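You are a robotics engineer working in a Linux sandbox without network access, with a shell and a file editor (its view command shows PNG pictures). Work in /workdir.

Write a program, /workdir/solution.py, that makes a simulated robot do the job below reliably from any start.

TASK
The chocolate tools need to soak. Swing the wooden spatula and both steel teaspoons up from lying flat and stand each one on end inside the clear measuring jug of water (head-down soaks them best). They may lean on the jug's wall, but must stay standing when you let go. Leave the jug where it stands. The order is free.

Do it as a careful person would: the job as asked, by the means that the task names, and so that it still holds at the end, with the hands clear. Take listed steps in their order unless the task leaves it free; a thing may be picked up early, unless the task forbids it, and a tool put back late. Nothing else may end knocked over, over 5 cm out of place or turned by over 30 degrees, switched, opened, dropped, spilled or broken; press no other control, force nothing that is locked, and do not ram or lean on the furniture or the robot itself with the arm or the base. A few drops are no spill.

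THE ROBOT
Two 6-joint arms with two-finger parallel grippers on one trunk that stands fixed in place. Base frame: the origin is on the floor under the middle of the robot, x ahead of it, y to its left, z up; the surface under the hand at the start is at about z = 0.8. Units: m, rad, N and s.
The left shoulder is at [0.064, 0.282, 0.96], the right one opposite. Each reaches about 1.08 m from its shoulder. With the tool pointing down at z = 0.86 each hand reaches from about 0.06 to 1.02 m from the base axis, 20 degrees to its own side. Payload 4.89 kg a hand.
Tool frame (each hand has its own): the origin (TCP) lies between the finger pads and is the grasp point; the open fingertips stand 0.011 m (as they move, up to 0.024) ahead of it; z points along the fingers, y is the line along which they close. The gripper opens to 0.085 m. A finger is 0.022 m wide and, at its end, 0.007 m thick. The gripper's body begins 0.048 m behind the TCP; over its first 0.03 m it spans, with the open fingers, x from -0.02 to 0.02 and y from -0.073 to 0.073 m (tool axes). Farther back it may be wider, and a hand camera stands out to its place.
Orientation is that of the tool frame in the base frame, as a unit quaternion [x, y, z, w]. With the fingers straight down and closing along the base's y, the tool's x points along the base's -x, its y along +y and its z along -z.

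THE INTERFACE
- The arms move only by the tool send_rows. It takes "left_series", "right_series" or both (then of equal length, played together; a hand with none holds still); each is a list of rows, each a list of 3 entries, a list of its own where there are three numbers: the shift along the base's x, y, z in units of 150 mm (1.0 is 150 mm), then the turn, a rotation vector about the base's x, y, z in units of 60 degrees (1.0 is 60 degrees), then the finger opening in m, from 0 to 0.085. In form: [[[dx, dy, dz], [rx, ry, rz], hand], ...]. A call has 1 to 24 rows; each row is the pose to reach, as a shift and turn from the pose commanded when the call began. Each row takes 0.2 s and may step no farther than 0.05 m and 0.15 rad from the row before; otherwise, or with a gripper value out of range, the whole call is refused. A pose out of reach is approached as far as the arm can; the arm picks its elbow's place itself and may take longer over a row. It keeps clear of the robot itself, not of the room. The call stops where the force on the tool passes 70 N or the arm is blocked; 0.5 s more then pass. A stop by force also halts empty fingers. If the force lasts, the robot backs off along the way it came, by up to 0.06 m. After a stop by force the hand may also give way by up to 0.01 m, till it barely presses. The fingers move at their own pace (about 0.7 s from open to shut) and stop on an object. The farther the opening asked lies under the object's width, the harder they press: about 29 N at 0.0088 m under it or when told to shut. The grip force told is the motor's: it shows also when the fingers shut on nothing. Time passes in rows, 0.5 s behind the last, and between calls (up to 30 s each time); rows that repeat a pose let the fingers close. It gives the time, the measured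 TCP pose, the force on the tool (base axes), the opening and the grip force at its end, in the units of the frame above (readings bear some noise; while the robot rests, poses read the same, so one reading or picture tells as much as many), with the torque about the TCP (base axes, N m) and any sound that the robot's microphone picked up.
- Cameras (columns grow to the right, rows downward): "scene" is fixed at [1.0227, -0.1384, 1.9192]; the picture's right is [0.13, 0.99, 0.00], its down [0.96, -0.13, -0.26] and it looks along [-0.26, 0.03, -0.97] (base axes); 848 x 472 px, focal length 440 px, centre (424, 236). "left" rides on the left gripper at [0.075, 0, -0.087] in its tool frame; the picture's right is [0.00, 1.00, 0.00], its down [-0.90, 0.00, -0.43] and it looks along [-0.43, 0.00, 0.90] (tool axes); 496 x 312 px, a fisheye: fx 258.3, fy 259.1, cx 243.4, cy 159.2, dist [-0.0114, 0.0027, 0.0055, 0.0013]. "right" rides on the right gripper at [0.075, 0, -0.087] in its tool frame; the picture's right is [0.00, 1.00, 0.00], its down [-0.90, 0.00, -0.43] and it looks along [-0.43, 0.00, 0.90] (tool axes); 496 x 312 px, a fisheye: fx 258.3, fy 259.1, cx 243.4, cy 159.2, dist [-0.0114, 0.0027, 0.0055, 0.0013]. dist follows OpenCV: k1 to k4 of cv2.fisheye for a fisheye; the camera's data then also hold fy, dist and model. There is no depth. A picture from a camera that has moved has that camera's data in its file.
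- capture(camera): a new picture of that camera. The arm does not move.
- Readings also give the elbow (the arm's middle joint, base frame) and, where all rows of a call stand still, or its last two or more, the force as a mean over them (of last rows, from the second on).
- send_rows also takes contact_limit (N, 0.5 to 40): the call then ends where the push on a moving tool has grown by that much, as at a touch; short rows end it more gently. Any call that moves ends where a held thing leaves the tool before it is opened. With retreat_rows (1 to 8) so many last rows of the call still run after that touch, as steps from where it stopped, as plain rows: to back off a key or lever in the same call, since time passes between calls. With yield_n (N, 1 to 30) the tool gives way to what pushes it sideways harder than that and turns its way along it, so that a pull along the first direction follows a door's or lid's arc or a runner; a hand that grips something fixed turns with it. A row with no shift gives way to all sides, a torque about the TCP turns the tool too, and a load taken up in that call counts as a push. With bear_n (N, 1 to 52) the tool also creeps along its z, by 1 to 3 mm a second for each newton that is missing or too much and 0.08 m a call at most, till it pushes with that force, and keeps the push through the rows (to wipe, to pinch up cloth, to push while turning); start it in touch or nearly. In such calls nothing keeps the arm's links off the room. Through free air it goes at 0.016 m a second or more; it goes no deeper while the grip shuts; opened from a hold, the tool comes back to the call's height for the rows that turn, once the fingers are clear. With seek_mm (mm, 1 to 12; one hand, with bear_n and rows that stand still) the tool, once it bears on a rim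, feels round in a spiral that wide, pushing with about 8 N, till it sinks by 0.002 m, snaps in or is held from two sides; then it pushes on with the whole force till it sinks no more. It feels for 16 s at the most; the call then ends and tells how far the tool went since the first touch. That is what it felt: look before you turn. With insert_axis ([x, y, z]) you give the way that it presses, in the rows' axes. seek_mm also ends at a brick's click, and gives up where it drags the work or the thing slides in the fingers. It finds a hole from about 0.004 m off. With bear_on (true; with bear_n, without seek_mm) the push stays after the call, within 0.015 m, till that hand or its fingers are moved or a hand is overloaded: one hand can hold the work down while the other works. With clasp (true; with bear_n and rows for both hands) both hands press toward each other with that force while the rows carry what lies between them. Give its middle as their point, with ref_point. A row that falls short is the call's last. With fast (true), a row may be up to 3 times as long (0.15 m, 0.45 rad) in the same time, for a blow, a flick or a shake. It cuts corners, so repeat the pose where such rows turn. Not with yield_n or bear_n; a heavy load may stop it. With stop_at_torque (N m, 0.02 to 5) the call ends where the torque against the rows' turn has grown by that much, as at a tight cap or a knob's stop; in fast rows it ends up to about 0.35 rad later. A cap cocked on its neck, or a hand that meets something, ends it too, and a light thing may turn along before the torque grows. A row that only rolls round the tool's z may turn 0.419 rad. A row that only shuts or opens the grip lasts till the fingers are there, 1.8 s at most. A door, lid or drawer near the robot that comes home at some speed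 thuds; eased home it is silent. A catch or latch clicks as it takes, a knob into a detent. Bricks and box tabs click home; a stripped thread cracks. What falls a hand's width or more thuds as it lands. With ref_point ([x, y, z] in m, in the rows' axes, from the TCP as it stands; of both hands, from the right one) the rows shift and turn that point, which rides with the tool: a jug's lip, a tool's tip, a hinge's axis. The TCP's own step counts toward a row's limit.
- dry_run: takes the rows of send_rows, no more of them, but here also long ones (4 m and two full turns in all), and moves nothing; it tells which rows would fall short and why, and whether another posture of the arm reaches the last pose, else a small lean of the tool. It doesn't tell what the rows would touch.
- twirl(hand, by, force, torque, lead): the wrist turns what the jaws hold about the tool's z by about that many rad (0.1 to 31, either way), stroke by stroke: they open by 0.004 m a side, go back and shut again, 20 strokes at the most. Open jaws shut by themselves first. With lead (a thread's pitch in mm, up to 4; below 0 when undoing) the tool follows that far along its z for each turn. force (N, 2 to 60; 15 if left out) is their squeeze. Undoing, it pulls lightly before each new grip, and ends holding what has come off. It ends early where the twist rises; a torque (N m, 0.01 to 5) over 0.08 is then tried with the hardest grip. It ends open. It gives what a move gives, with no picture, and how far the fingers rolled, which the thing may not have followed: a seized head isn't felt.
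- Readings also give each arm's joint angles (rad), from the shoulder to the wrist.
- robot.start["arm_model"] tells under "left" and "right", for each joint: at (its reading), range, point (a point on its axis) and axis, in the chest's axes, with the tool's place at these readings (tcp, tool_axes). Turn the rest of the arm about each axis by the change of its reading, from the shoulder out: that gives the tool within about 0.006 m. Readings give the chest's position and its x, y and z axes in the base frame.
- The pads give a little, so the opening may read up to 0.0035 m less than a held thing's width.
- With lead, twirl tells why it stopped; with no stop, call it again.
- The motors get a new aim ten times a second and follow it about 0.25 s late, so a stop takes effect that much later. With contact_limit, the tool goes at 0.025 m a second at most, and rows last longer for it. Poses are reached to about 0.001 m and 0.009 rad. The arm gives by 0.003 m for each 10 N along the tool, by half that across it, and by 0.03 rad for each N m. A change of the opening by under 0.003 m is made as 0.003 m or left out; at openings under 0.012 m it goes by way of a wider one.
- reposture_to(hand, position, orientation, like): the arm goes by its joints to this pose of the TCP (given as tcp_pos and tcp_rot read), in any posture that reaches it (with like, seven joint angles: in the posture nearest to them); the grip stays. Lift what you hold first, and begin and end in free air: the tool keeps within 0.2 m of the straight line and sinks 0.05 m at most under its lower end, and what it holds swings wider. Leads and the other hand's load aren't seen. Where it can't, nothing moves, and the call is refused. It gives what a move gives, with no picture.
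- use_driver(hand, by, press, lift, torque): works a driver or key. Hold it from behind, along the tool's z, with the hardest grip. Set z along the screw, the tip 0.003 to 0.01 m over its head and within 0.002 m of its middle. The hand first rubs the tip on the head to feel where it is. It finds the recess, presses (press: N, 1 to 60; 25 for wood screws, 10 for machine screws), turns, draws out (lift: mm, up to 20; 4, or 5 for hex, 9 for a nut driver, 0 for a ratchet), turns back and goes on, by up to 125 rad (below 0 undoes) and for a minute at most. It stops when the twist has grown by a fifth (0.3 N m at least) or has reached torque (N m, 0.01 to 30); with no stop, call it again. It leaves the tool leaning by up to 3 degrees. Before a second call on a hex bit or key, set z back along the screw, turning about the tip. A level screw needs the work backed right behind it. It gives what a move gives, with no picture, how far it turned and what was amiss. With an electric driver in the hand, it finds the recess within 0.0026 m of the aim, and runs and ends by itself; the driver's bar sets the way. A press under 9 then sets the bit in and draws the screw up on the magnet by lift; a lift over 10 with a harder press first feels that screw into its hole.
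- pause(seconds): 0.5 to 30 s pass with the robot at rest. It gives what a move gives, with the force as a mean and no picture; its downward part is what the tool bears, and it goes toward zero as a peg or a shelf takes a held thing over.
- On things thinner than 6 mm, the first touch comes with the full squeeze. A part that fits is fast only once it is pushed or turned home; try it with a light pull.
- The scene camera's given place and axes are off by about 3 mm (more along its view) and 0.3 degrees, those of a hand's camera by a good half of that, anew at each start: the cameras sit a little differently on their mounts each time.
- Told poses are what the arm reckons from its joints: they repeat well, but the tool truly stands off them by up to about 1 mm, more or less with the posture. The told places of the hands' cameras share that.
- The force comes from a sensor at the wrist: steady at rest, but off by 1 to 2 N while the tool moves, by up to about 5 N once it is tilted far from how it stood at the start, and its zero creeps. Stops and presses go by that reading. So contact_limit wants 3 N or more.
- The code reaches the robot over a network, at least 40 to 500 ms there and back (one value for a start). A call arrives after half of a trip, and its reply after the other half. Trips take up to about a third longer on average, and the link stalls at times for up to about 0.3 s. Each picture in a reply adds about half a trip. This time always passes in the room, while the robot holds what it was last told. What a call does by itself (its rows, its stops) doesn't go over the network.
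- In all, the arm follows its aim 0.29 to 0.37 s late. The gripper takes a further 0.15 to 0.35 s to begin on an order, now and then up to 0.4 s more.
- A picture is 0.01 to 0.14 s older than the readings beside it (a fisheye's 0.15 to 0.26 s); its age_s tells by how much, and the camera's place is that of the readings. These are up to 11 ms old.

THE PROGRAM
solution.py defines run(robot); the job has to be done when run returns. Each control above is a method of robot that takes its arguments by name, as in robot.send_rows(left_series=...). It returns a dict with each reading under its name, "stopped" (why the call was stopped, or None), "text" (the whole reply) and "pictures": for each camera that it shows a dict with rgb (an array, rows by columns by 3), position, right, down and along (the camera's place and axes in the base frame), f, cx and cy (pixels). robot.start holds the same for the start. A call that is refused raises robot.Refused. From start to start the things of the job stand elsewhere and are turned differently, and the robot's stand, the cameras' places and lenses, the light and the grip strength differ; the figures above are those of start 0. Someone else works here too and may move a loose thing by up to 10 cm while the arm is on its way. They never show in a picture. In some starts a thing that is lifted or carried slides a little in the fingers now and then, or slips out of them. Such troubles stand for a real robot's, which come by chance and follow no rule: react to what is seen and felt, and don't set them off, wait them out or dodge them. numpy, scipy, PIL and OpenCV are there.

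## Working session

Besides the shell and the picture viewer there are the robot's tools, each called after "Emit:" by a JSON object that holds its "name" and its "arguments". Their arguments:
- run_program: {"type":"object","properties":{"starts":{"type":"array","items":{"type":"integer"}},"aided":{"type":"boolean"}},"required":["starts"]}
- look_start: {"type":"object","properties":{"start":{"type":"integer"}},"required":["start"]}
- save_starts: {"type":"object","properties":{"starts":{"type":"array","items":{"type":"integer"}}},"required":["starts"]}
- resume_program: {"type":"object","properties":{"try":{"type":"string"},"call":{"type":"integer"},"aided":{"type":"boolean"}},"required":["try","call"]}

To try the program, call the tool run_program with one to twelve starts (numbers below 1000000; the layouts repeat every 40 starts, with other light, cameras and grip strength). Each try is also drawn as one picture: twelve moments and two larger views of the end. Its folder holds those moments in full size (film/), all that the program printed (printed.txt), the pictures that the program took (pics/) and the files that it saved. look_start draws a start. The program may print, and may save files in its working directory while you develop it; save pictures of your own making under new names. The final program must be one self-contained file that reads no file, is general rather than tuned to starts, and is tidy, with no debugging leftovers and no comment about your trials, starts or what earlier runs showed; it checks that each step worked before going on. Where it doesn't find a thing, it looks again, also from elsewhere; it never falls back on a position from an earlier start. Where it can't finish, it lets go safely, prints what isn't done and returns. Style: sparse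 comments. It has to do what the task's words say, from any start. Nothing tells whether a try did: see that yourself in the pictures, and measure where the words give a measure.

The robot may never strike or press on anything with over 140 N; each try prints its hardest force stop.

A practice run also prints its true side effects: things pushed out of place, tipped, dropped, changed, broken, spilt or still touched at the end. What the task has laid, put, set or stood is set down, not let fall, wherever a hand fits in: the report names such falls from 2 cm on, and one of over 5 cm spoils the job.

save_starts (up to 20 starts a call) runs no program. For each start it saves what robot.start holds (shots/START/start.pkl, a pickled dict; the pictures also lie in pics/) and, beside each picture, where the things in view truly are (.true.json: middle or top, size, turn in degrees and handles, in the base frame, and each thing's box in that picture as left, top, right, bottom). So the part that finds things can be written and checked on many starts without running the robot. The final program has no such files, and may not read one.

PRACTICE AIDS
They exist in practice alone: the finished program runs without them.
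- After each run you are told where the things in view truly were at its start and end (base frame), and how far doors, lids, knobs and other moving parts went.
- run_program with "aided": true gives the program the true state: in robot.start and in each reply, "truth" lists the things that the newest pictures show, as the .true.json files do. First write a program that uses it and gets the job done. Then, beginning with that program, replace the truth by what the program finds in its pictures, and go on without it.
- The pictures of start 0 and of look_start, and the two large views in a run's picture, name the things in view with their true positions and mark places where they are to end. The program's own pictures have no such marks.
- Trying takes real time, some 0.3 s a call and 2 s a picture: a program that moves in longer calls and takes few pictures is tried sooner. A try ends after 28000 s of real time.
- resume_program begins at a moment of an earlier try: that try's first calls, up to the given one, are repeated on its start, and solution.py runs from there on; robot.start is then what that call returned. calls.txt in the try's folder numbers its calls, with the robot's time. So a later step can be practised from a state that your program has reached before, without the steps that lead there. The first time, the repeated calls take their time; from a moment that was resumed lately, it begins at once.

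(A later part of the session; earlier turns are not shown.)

Emit:
{"name": "run_program", "arguments": {"starts": [160,161,163,168,169,170,173,176], "aided": true}}

```text
start 160: the program ran to its end; ended at 1014 s after 641 calls; force stops 0; side effects: none; picture: runs/026_start160/film.png
truly, at the start (base frame, m): stirring spoon middle [1.002, 0.149, 0.807], turned -149.0 degrees; measuring jug middle [0.713, -0.133, 0.872], turned 130.0 degrees; teaspoon middle [1.075, -0.215, 0.807], turned 5.0 degrees; wooden spatula middle [0.738, 0.145, 0.806], turned -145.0 degrees
truly, at the end (base frame, m): stirring spoon middle [0.707, -0.174, 0.872], turned 69.0 degrees; measuring jug middle [0.713, -0.133, 0.872], turned 130.0 degrees; teaspoon middle [0.755, -0.139, 0.872], turned -171.0 degrees; wooden spatula middle [0.688, -0.104, 0.95], turned -49.0 degrees
37 Trying again: missed the teaspoon
78 Trying again: the left hand did not arrive (stopped in row 3 (left hand): the held thing left the tool; the commanded pose is now the measured one)
190 Trying again: the right hand did not arrive (stopped in row 1 (right hand): the held thing left the tool; the commanded pose is now the measured one)
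271 Trying again: the right hand did not arrive (stopped in row 3 (right hand): the held thing left the tool; the commanded pose is now the measured one)
487 Trying again: the right hand did not arrive (stopped in row 3 (right hand): the held thing left the tool; the commanded pose is now the measured one)
688 Trying again: the right hand did not arrive (stopped in row 1 (right hand): the held thing left the tool; the commanded pose is now the measured one)
738 Trying again: the teaspoon has rolled in the fingers
814 Trying again: the teaspoon has rolled in the fingers
943 Trying again: the spatula has rolled in the fingers
943 Backing off: the right hand did not arrive (stopped in row 1 (right hand): the held thing left the tool; the commanded pose is now the measured one)
1014 The spatula and both teaspoons stand in the jug.

start 161: the program ran to its end; ended at 545 s after 333 calls; force stops 0; side effects: none; picture: runs/026_start161/film.png
truly, at the start (base frame, m): stirring spoon middle [1.082, 0.175, 0.807], turned -124.0 degrees; measuring jug middle [0.775, 0.019, 0.872], turned -139.0 degrees; teaspoon middle [0.942, -0.148, 0.807], turned 146.0 degrees; wooden spatula middle [0.746, 0.299, 0.806], turned -23.0 degrees
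truly, at the end (base frame, m): stirring spoon middle [0.772, -0.004, 0.872], turned 61.0 degrees; measuring jug middle [0.775, 0.019, 0.872], turned -139.0 degrees; teaspoon middle [0.821, 0.026, 0.872], turned -176.0 degrees; wooden spatula middle [0.76, 0.073, 0.951], turned -56.0 degrees
545 The spatula and both teaspoons stand in the jug.

start 163: the program ran to its end; ended at 1196 s after 578 calls; force stops 0; side effects: none; picture: runs/026_start163/film.png
truly, at the start (base frame, m): stirring spoon middle [0.85, 0.317, 0.807], turned -54.0 degrees; measuring jug middle [0.746, -0.274, 0.872], turned 82.0 degrees; teaspoon middle [1.05, -0.157, 0.807], turned -33.0 degrees; wooden spatula middle [0.622, 0.422, 0.806], turned -86.0 degrees
truly, at the end (base frame, m): stirring spoon middle [0.783, -0.29, 0.872], turned 178.0 degrees; measuring jug middle [0.746, -0.274, 0.872], turned 82.0 degrees; teaspoon middle [0.728, -0.258, 0.872], turned -63.0 degrees; wooden spatula middle [0.711, -0.329, 0.951], turned 50.0 degrees
57 Trying again: the left hand did not arrive (stopped in row 3 (left hand): the held thing left the tool; the commanded pose is now the measured one)
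118 Trying again: the left hand did not arrive (stopped in row 13 (left hand): the held thing left the tool; the commanded pose is now the measured one)
139 Trying again: no teaspoon within reach at [ 1.06 -0.16  0.8 ]
312 Trying again: the right hand did not arrive (stopped in row 18 (right hand): the held thing left the tool; the commanded pose is now the measured one)
371 Trying again: the left hand was stopped (stopped in row 10 (left hand): the held thing left the tool; the commanded pose is now the measured one)
559 Trying again: the fingers did not meet the table
677 Trying again: the left hand did not arrive (stopped in row 4 (left hand): the held thing left the tool; the commanded pose is now the measured one)
752 Trying again: missed the teaspoon
899 Trying again: the right hand did not arrive (stopped in row 3 (right hand): the held thing left the tool; the commanded pose is now the measured one)
1195 The spatula and both teaspoons stand in the jug.

start 168: the program ran to its end; ended at 937 s after 583 calls; force stops 0; side effects: none; picture: runs/026_start168/film.png
truly, at the start (base frame, m): stirring spoon middle [1.059, 0.123, 0.807], turned 32.0 degrees; measuring jug middle [0.717, -0.144, 0.872], turned -18.0 degrees; teaspoon middle [1.055, -0.235, 0.807], turned 171.0 degrees; wooden spatula middle [0.812, 0.171, 0.806], turned -109.0 degrees
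truly, at the end (base frame, m): stirring spoon middle [0.688, -0.172, 0.872], turned 82.0 degrees; measuring jug middle [0.717, -0.144, 0.872], turned -18.0 degrees; teaspoon middle [0.737, -0.136, 0.872], turned -167.0 degrees; wooden spatula middle [0.676, -0.095, 0.95], turned -63.0 degrees
679 Trying again: the teaspoon has rolled in the fingers
753 Trying again: the teaspoon has rolled in the fingers
937 The spatula and both teaspoons stand in the jug.

start 169: the program ran to its end; ended at 759 s after 467 calls; force stops 0; side effects: none; picture: runs/026_start169/film.png
truly, at the start (base frame, m): stirring spoon middle [1.031, 0.115, 0.807], turned 173.0 degrees; measuring jug middle [0.79, -0.107, 0.872], turned -49.0 degrees; teaspoon middle [0.963, -0.218, 0.807], turned -131.0 degrees; wooden spatula middle [0.727, 0.245, 0.806], turned -69.0 degrees
truly, at the end (base frame, m): stirring spoon middle [0.805, -0.118, 0.871], turned 137.0 degrees; measuring jug middle [0.79, -0.107, 0.872], turned -49.0 degrees; teaspoon middle [0.816, -0.09, 0.872], turned -159.0 degrees; wooden spatula middle [0.781, -0.147, 0.951], turned 90.0 degrees
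524 Trying again: no tool in sight on the table
539 Trying again: no teaspoon within reach at [1.02 0.12 0.8 ]
557 Trying again: no teaspoon within reach at [1.02 0.12 0.8 ]
573 Trying again: no teaspoon within reach at [1.02 0.12 0.8 ]
663 Trying again: no tool in sight on the table
759 The spatula and both teaspoons stand in the jug.

start 170: the program ran to its end; ended at 399 s after 264 calls; force stops 0; side effects: none; picture: runs/026_start170/film.png
truly, at the start (base frame, m): stirring spoon middle [1.024, 0.247, 0.807], turned -19.0 degrees; measuring jug middle [0.826, -0.117, 0.872], turned 79.0 degrees; teaspoon middle [1.042, -0.11, 0.807], turned -58.0 degrees; wooden spatula middle [0.759, 0.153, 0.806], turned 22.0 degrees
truly, at the end (base frame, m): stirring spoon middle [0.851, -0.151, 0.872], turned 141.0 degrees; measuring jug middle [0.826, -0.117, 0.872], turned 79.0 degrees; teaspoon middle [0.826, -0.096, 0.872], turned -109.0 degrees; wooden spatula middle [0.774, -0.147, 0.951], turned 21.0 degrees
399 The spatula and both teaspoons stand in the jug.

start 173: the program ran to its end; ended at 885 s after 529 calls; force stops 0; side effects: none; picture: runs/026_start173/film.png
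truly, at the start (base frame, m): stirring spoon middle [0.868, 0.117, 0.807], turned -51.0 degrees; measuring jug middle [0.653, -0.205, 0.872], turned -50.0 degrees; teaspoon middle [1.109, -0.274, 0.807], turned -162.0 degrees; wooden spatula middle [0.711, 0.174, 0.806], turned -74.0 degrees
truly, at the end (base frame, m): stirring spoon middle [0.672, -0.215, 0.872], turned 140.0 degrees; measuring jug middle [0.653, -0.205, 0.872], turned -50.0 degrees; teaspoon middle [0.674, -0.178, 0.872], turned -149.0 degrees; wooden spatula middle [0.652, -0.143, 0.951], turned -102.0 degrees
truly, parts that move: ink pad lid turns from 0 (shut) to 178 (open) degrees: 178 at the start, 178 to 178 on the way, 178 at the end
49 Trying again: the left hand did not arrive (stopped in row 7 (left hand): the held thing left the tool; the commanded pose is now the measured one)
291 Trying again: the right hand did not arrive (stopped in row 9 (right hand): the held thing left the tool; the commanded pose is now the measured one)
381 Trying again: the left hand did not arrive (stopped in row 3 (left hand): the held thing left the tool; the commanded pose is now the measured one)
591 Trying again: no tool in sight on the table
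606 Trying again: no teaspoon within reach at [ 1.1  -0.28  0.8 ]
622 Trying again: no teaspoon within reach at [ 1.1  -0.28  0.8 ]
638 Trying again: no teaspoon within reach at [1.22 0.51 0.8 ]
645 Trying again: no teaspoon to take hold of at [1.23 0.31 0.8 ]
739 Trying again: no tool in sight on the table
772 Trying again: the right hand did not arrive (stopped in row 3 (right hand): the held thing left the tool; the commanded pose is now the measured one)
884 The spatula and both teaspoons stand in the jug.

start 176: the program ran to its end; ended at 314 s after 196 calls; force stops 0; side effects: none; picture: runs/026_start176/film.png
truly, at the start (base frame, m): stirring spoon middle [1.084, 0.099, 0.807], turned -173.0 degrees; measuring jug middle [0.732, -0.158, 0.872], turned 1.0 degrees; teaspoon middle [0.923, -0.26, 0.807], turned 30.0 degrees; wooden spatula middle [0.729, 0.096, 0.806], turned 127.0 degrees
truly, at the end (base frame, m): stirring spoon middle [1.084, 0.099, 0.807], turned -173.0 degrees; measuring jug middle [0.732, -0.158, 0.872], turned 1.0 degrees; teaspoon middle [0.753, -0.155, 0.872], turned -169.0 degrees; wooden spatula middle [0.686, -0.118, 0.952], turned -52.0 degrees
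36 Trying again: the right hand did not arrive (stopped in row 3 (right hand): the held thing left the tool; the commanded pose is now the measured one)
309 Trying again: no tool in sight on the table
314 The spatula and both teaspoons stand in the jug.
```

```bash
cd /workdir/runs; grep -v "  rows" 026_start176/log.txt | cut -c1-260
```

```text
   1.1 PIC 1 scene _forced_next/survey L[1.084, 0.099, 0.807] y-173 t0 z[0.8, 0.814] J[0.732, -0.158, 0.872] y1 t0 z[0.8, 0.945] R[0.923, -0.26, 0.807] y30 t0 z[0.8, 0.814] W[0.729, 0.096, 0.806] y127 t0 z[0.8, 0.811]
   1.1 FIND_JUG jug(0.711 -0.157 y0 s0.70) 0.1s
   8.4 PIC 2 right _forced_next/survey/find_jug/look_at_jug L[1.084, 0.099, 0.807] y-173 t0 z[0.8, 0.814] J[0.732, -0.158, 0.872] y1 t0 z[0.8, 0.945] R[0.923, -0.26, 0.807] y30 t0 z[0.8, 0.814] W[0.729, 0.096, 0.806] y127 t0 z[0.8, 0.811]
   8.4 FIND_JUG jug(0.716 -0.162 y87 s0.60) 0.1s
   8.4 FIND_TOOLS [spatula(0.722 0.095 y126 s0.73), spatula(0.465 0.099 y-96 s0.34), spatula(0.567 -0.347 y-91 s0.31), spatula(0.741 0.068 y-54 s0.31)] 4.4s
   8.4 FIND_TOOLS [teaspoon(0.917 -0.259 y31 s0.80), teaspoon(0.713 0.099 y130 s0.58), teaspoon(0.767 0.027 y-54 s0.57), teaspoon(0.749 0.049 y-56 s0.49)] 9.5s
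   8.4 SURVEY teaspoon(0.917 -0.259 y31 s0.80) 27.6s
   8.4 PLAN [Grip(right u-0.033 tilt56 rev0 skew0 c0.01), None] 0.0s
  23.2 PIC 3 right _forced_next/take/hover_over L[1.084, 0.099, 0.807] y-173 t0 z[0.8, 0.814] J[0.732, -0.158, 0.872] y1 t0 z[0.8, 0.945] R[0.923, -0.26, 0.807] y30 t0 z[0.8, 0.814] W[0.729, 0.096, 0.806] y127 t0 z[0.8, 0.811]
  23.2 FIND_TOOLS [teaspoon(0.921 -0.260 y31 s0.81), teaspoon(0.873 -0.079 y-71 s0.34), teaspoon(1.087 -0.133 y175 s0.30), teaspoon(0.993 -0.213 y-144 s0.30)] 7.0s
  23.2 SPOT_AGAIN teaspoon(0.921 -0.260 y31 s0.81) 7.1s
  36.0 PRINT Trying again: the right hand did not arrive (stopped in row 3 (right hand): the held thing left the tool; the commanded pose is now the measured one)
  45.0 PIC 4 scene _forced_next/survey L[1.084, 0.099, 0.807] y-173 t0 z[0.8, 0.814] J[0.732, -0.158, 0.872] y1 t0 z[0.8, 0.945] R[0.92, -0.26, 0.807] y30 t0 z[0.8, 0.814] W[0.729, 0.096, 0.806] y127 t0 z[0.8, 0.811]
  45.0 FIND_JUG jug(0.711 -0.157 y0 s0.69) 0.1s
  45.0 FIND_TOOLS [spatula(0.722 0.095 y126 s0.74), spatula(0.465 0.099 y-96 s0.34), spatula(0.563 -0.348 y-94 s0.32), spatula(0.739 0.074 y-53 s0.31)] 3.5s
  45.0 FIND_TOOLS [teaspoon(0.913 -0.260 y31 s0.80), teaspoon(0.712 0.099 y130 s0.59), teaspoon(0.766 0.028 y-54 s0.57), teaspoon(0.749 0.049 y-56 s0.48)] 3.9s
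  45.0 SURVEY teaspoon(0.913 -0.260 y31 s0.80) 10.2s
  45.0 PLAN [Grip(right u-0.033 tilt56 rev0 skew0 c0.02), None] 0.0s
  57.2 PIC 5 right _forced_next/take/hover_over L[1.084, 0.099, 0.807] y-173 t0 z[0.8, 0.814] J[0.732, -0.158, 0.872] y1 t0 z[0.8, 0.945] R[0.92, -0.26, 0.807] y30 t0 z[0.8, 0.814] W[0.729, 0.096, 0.806] y127 t0 z[0.8, 0.811]
  57.2 FIND_TOOLS [teaspoon(0.918 -0.260 y31 s0.81), teaspoon(0.873 -0.078 y-71 s0.35), teaspoon(0.995 -0.131 y-180 s0.30), teaspoon(0.986 -0.213 y-143 s0.30)] 2.3s
  57.2 SPOT_AGAIN teaspoon(0.918 -0.260 y31 s0.81) 2.3s
  71.6 STAND stand(side10 [ 0.7343 -0.1583  0.9238] z[ 0.46  0.08 -0.88] c0.05) 0.0s
  79.6 PIC 6 right _forced_next/put_in/look_at_jug L[1.084, 0.099, 0.807] y-173 t0 z[0.8, 0.814] J[0.732, -0.158, 0.872] y1 t0 z[0.8, 0.945] R[0.695, -0.246, 1.041] y-171 t66 z[0.974, 1.107] W[0.729, 0.096, 0.806] y127 t0 z[0.8, 0.811]
  79.6 FIND_JUG jug(0.716 -0.162 y108 s0.56) 0.1s
  79.6 FIND_SLIP [0.001, -0.001] 0.0s
  79.6 STAND stand(side10 [ 0.7341 -0.1584  0.9246] z[ 0.46  0.08 -0.88] c0.05) 0.0s
  94.2 PIC 7 right _forced_next/put_in/lower L[1.084, 0.099, 0.807] y-173 t0 z[0.8, 0.814] J[0.732, -0.158, 0.872] y1 t0 z[0.8, 0.945] R[0.746, -0.156, 0.873] y-167 t85 z[0.803, 0.944] W[0.729, 0.096, 0.806] y127 t0 z[0.8, 0.811]
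 102.7 PIC 8 right _forced_next/put_in/let_go/look_at_jug L[1.084, 0.099, 0.807] y-173 t0 z[0.8, 0.814] J[0.732, -0.158, 0.872] y1 t0 z[0.8, 0.945] R[0.753, -0.155, 0.872] y-169 t79 z[0.802, 0.942] W[0.729, 0.096, 0.806] y127 t0 z[0.8, 0.811]
 102.7 FIND_JUG jug(0.717 -0.161 y90 s0.62) 0.1s
 102.7 FIND_STANDING [0.126, 0.793] 0.0s
 107.6 PIC 9 scene _forced_next/survey L[1.084, 0.099, 0.807] y-173 t0 z[0.8, 0.814] J[0.732, -0.158, 0.872] y1 t0 z[0.8, 0.945] R[0.753, -0.155, 0.872] y-169 t79 z[0.802, 0.942] W[0.729, 0.096, 0.806] y127 t0 z[0.8, 0.811]
 107.6 FIND_JUG jug(0.711 -0.157 y0 s0.68) 0.1s
 107.6 FIND_TOOLS [spatula(0.722 0.095 y126 s0.75), spatula(0.563 -0.347 y-94 s0.32), spatula(0.741 0.069 y-54 s0.31), spatula(0.469 0.100 y-90 s0.30)] 2.8s
 107.6 FIND_TOOLS [teaspoon(0.712 0.099 y130 s0.59), teaspoon(0.766 0.028 y-54 s0.57), teaspoon(0.751 0.047 y-56 s0.49), teaspoon(1.147 0.387 y99 s0.47)] 3.6s
 118.2 PIC 10 right _forced_next/survey/sweep/overlook L[1.084, 0.099, 0.807] y-173 t0 z[0.8, 0.814] J[0.732, -0.158, 0.872] y1 t0 z[0.8, 0.945] R[0.753, -0.155, 0.872] y-169 t79 z[0.802, 0.942] W[0.729, 0.096, 0.806] y127 t0 z[0.8, 0.811]
 118.2 FIND_TOOLS [teaspoon(1.068 -0.076 y-168 s0.42), teaspoon(1.013 -0.130 y177 s0.36), teaspoon(0.974 -0.079 y-8 s0.36), teaspoon(0.575 -0.367 y-93 s0.32)] 3.1s
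 129.2 PIC 11 left _forced_next/survey/sweep/overlook L[1.084, 0.099, 0.807] y-173 t0 z[0.8, 0.814] J[0.732, -0.158, 0.872] y1 t0 z[0.8, 0.945] R[0.753, -0.155, 0.872] y-169 t79 z[0.802, 0.942] W[0.729, 0.096, 0.806] y127 t0 z[0.8, 0.811]
 129.2 FIND_TOOLS [teaspoon(0.770 0.029 y-53 s0.54), teaspoon(0.753 0.052 y-55 s0.46), teaspoon(1.013 -0.122 y172 s0.44), teaspoon(0.719 0.098 y-55 s0.42)] 2.7s
 135.5 PIC 12 left _forced_next/survey/sweep/overlook L[1.084, 0.099, 0.807] y-173 t0 z[0.8, 0.814] J[0.732, -0.158, 0.872] y1 t0 z[0.8, 0.945] R[0.753, -0.155, 0.872] y-169 t79 z[0.802, 0.942] W[0.729, 0.096, 0.806] y127 t0 z[0.8, 0.811]
 135.5 FIND_TOOLS [teaspoon(0.573 0.074 y-94 s0.48), teaspoon(0.722 0.095 y-54 s0.33), teaspoon(0.892 0.524 y90 s0.30), teaspoon(1.062 0.393 y164 s0.29)] 2.6s
 145.4 PIC 13 right _forced_next/survey/sweep/overlook L[1.084, 0.099, 0.807] y-173 t0 z[0.8, 0.814] J[0.732, -0.158, 0.872] y1 t0 z[0.8, 0.945] R[0.753, -0.155, 0.872] y-169 t79 z[0.802, 0.942] W[0.729, 0.096, 0.806] y127 t0 z[0.8, 0.811]
 145.4 FIND_TOOLS [teaspoon(0.942 -0.134 y169 s0.40), teaspoon(1.084 -0.131 y3 s0.38), teaspoon(0.878 -0.074 y-86 s0.35), teaspoon(1.004 -0.042 y162 s0.33)] 2.3s
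 156.4 PIC 14 left _forced_next/survey/sweep/overlook L[1.084, 0.099, 0.807] y-173 t0 z[0.8, 0.814] J[0.732, -0.158, 0.872] y1 t0 z[0.8, 0.945] R[0.753, -0.155, 0.872] y-169 t79 z[0.802, 0.942] W[0.729, 0.096, 0.806] y127 t0 z[0.8, 0.811]
 156.4 FIND_TOOLS [teaspoon(0.772 0.028 y-52 s0.53), teaspoon(1.078 0.097 y-175 s0.51), teaspoon(0.728 0.085 y-54 s0.42), teaspoon(0.935 -0.121 y175 s0.41)] 3.0s
 162.8 PIC 15 left _forced_next/survey/sweep/overlook L[1.084, 0.099, 0.807] y-173 t0 z[0.8, 0.814] J[0.732, -0.158, 0.872] y1 t0 z[0.8, 0.945] R[0.753, -0.155, 0.872] y-169 t79 z[0.802, 0.942] W[0.729, 0.096, 0.806] y127 t0 z[0.8, 0.811]
 162.8 FIND_TOOLS [teaspoon(1.237 0.185 y132 s0.39), teaspoon(0.911 0.504 y85 s0.35), teaspoon(0.914 0.524 y-86 s0.34), teaspoon(0.755 0.054 y-49 s0.34)] 2.3s
 162.8 SURVEY spatula(0.722 0.095 y126 s0.75) 100.3s
 162.8 PLAN [Grip(right u-0.035 tilt50 rev0 skew0 c0.16), None] 0.0s
 174.9 PIC 16 right _forced_next/take/hover_over L[1.084, 0.099, 0.807] y-173 t0 z[0.8, 0.814] J[0.732, -0.158, 0.872] y1 t0 z[0.8, 0.945] R[0.753, -0.155, 0.872] y-169 t79 z[0.802, 0.942] W[0.729, 0.096, 0.806] y127 t0 z[0.8, 0.811]
 174.9 FIND_TOOLS [spatula(0.729 0.093 y127 s0.74), spatula(0.751 0.059 y126 s0.28), spatula(0.769 0.040 y128 s0.23), spatula(0.565 -0.038 y148 s0.19)] 2.0s
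 174.9 SPOT_AGAIN spatula(0.729 0.093 y127 s0.74) 2.0s
 190.9 STAND stand(side130 [ 0.6937 -0.1336  1.002 ] z[-0.35  0.42 -0.84] c0.05) 0.0s
 199.6 PIC 17 right _forced_next/put_in/look_at_jug L[1.084, 0.099, 0.807] y-173 t0 z[0.8, 0.814] J[0.732, -0.158, 0.872] y1 t0 z[0.8, 0.945] R[0.753, -0.155, 0.872] y-169 t79 z[0.802, 0.942] W[0.678, -0.239, 1.105] y-49 t64 z[0.968, 1.243]
 199.6 FIND_JUG jug(0.719 -0.157 y0 s0.58) 0.2s
 199.6 FIND_SLIP [-0.006, 0.062] 0.1s
 199.6 STAND stand(side130 [ 0.6959 -0.1294  0.9974] z[-0.32  0.38 -0.87] c0.04) 0.0s
 213.8 PIC 18 right _forced_next/put_in/lower L[1.084, 0.099, 0.807] y-173 t0 z[0.8, 0.814] J[0.732, -0.158, 0.872] y1 t0 z[0.8, 0.945] R[0.753, -0.155, 0.872] y-169 t79 z[0.802, 0.942] W[0.687, -0.118, 0.952] y-52 t84 z[0.803, 1.1]
 219.7 PIC 19 right _forced_next/put_in/let_go L[1.084, 0.099, 0.807] y-173 t0 z[0.8, 0.814] J[0.732, -0.158, 0.872] y1 t0 z[0.8, 0.945] R[0.753, -0.155, 0.872] y-169 t79 z[0.802, 0.942] W[0.686, -0.118, 0.952] y-52 t84 z[0.803, 1.1]
 219.7 FIND_STANDING [2.221, 0.852] 0.0s
 228.1 PIC 20 scene _forced_next/survey L[1.084, 0.099, 0.807] y-173 t0 z[0.8, 0.814] J[0.732, -0.158, 0.872] y1 t0 z[0.8, 0.945] R[0.753, -0.155, 0.872] y-169 t79 z[0.802, 0.942] W[0.686, -0.118, 0.952] y-52 t84 z[0.803, 1.1]
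 228.1 FIND_JUG jug(0.712 -0.157 y0 s0.60) 0.1s
 228.1 FIND_TOOLS [teaspoon(1.147 0.387 y99 s0.47), teaspoon(1.212 0.514 y-178 s0.47), teaspoon(1.225 0.323 y5 s0.44), teaspoon(0.569 -0.414 y93 s0.42)] 2.9s
 235.2 PIC 21 right _forced_next/survey/sweep/overlook L[1.084, 0.099, 0.807] y-173 t0 z[0.8, 0.814] J[0.732, -0.158, 0.872] y1 t0 z[0.8, 0.945] R[0.753, -0.155, 0.872] y-169 t79 z[0.802, 0.942] W[0.686, -0.118, 0.952] y-52 t84 z[0.803, 1.1]
 235.2 FIND_TOOLS [teaspoon(0.727 -0.048 y-111 s0.40), teaspoon(1.067 -0.076 y-167 s0.39), teaspoon(1.046 -0.046 y-126 s0.37), teaspoon(0.972 -0.074 y-15 s0.36)] 4.0s
 246.0 PIC 22 left _forced_next/survey/sweep/overlook L[1.084, 0.099, 0.807] y-173 t0 z[0.8, 0.814] J[0.732, -0.158, 0.872] y1 t0 z[0.8, 0.945] R[0.753, -0.155, 0.872] y-169 t79 z[0.802, 0.942] W[0.686, -0.118, 0.952] y-52 t84 z[0.803, 1.1]
 246.0 FIND_TOOLS [teaspoon(0.718 -0.248 y118 s0.42), teaspoon(1.015 -0.122 y172 s0.39), teaspoon(0.573 0.170 y-96 s0.34), teaspoon(0.987 -0.122 y6 s0.34)] 2.9s
 252.3 PIC 23 left _forced_next/survey/sweep/overlook L[1.084, 0.099, 0.807] y-173 t0 z[0.8, 0.814] J[0.732, -0.158, 0.872] y1 t0 z[0.8, 0.945] R[0.753, -0.155, 0.872] y-169 t79 z[0.802, 0.942] W[0.686, -0.118, 0.952] y-52 t84 z[0.803, 1.1]
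 252.3 FIND_TOOLS [teaspoon(0.572 0.069 y-94 s0.48), teaspoon(0.515 0.389 y76 s0.45), teaspoon(0.522 0.481 y-85 s0.39), teaspoon(0.958 0.399 y175 s0.39)] 5.8s
 263.8 PIC 24 right _forced_next/survey/sweep/overlook L[1.084, 0.099, 0.807] y-173 t0 z[0.8, 0.814] J[0.732, -0.158, 0.872] y1 t0 z[0.8, 0.945] R[0.753, -0.155, 0.872] y-169 t79 z[0.802, 0.942] W[0.686, -0.118, 0.952] y-52 t84 z[0.803, 1.1]
 263.8 FIND_TOOLS [teaspoon(0.942 -0.134 y170 s0.39), teaspoon(1.093 -0.102 y-30 s0.37), teaspoon(1.084 -0.131 y5 s0.35), teaspoon(0.878 -0.074 y-87 s0.34)] 3.1s
 276.4 PIC 25 left _forced_next/survey/sweep/overlook L[1.084, 0.099, 0.807] y-173 t0 z[0.8, 0.814] J[0.732, -0.158, 0.872] y1 t0 z[0.8, 0.945] R[0.753, -0.155, 0.872] y-169 t79 z[0.802, 0.942] W[0.686, -0.118, 0.952] y-52 t84 z[0.803, 1.1]
 276.4 FIND_TOOLS [teaspoon(1.077 0.097 y-175 s0.53), teaspoon(0.939 -0.121 y175 s0.43), teaspoon(0.995 -0.122 y5 s0.35), teaspoon(0.878 -0.044 y83 s0.34)] 3.2s
 282.7 PIC 26 left _forced_next/survey/sweep/overlook L[1.084, 0.099, 0.807] y-173 t0 z[0.8, 0.814] J[0.732, -0.158, 0.872] y1 t0 z[0.8, 0.945] R[0.753, -0.155, 0.872] y-169 t79 z[0.802, 0.942] W[0.686, -0.118, 0.952] y-52 t84 z[0.803, 1.1]
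 282.7 FIND_TOOLS [teaspoon(1.149 0.383 y-94 s0.38), teaspoon(0.916 0.501 y89 s0.37), teaspoon(1.231 0.314 y176 s0.35), teaspoon(0.917 0.526 y-86 s0.35)] 2.9s
 294.7 PIC 27 right _forced_next/survey/recount/look_at_jug L[1.084, 0.099, 0.807] y-173 t0 z[0.8, 0.814] J[0.732, -0.158, 0.872] y1 t0 z[0.8, 0.945] R[0.753, -0.155, 0.872] y-169 t79 z[0.802, 0.942] W[0.686, -0.118, 0.952] y-52 t84 z[0.803, 1.1]
 294.7 FIND_JUG jug(0.717 -0.161 y84 s0.56) 0.1s
 294.7 FIND_STANDING [1.373, 0.218] 0.0s
 300.0 PIC 28 right _forced_next/survey/recount/look_at_jug L[1.084, 0.099, 0.807] y-173 t0 z[0.8, 0.814] J[0.732, -0.158, 0.872] y1 t0 z[0.8, 0.945] R[0.753, -0.155, 0.872] y-169 t79 z[0.802, 0.942] W[0.686, -0.118, 0.952] y-52 t84 z[0.803, 1.1]
 300.0 FIND_JUG jug(0.719 -0.157 y0 s0.41) 0.1s
 300.0 FIND_STANDING [1.441, 0.232] 0.0s
 308.9 PIC 29 right _forced_next/survey/recount/look_at_jug L[1.084, 0.099, 0.807] y-173 t0 z[0.8, 0.814] J[0.732, -0.158, 0.872] y1 t0 z[0.8, 0.945] R[0.753, -0.155, 0.872] y-169 t79 z[0.802, 0.942] W[0.686, -0.118, 0.952] y-52 t84 z[0.803, 1.1]
 308.9 FIND_JUG jug(0.716 -0.158 y0 s0.45) 0.1s
 308.9 FIND_STANDING [-2.266, 0.743] 0.1s
 308.9 PRINT Trying again: no tool in sight on the table
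 313.9 PRINT The spatula and both teaspoons stand in the jug.
 313.9 PIC 30 scene  L[1.084, 0.099, 0.807] y-173 t0 z[0.8, 0.814] J[0.732, -0.158, 0.872] y1 t0 z[0.8, 0.945] R[0.753, -0.155, 0.872] y-169 t79 z[0.802, 0.942] W[0.686, -0.118, 0.952] y-52 t84 z[0.803, 1.1]
```

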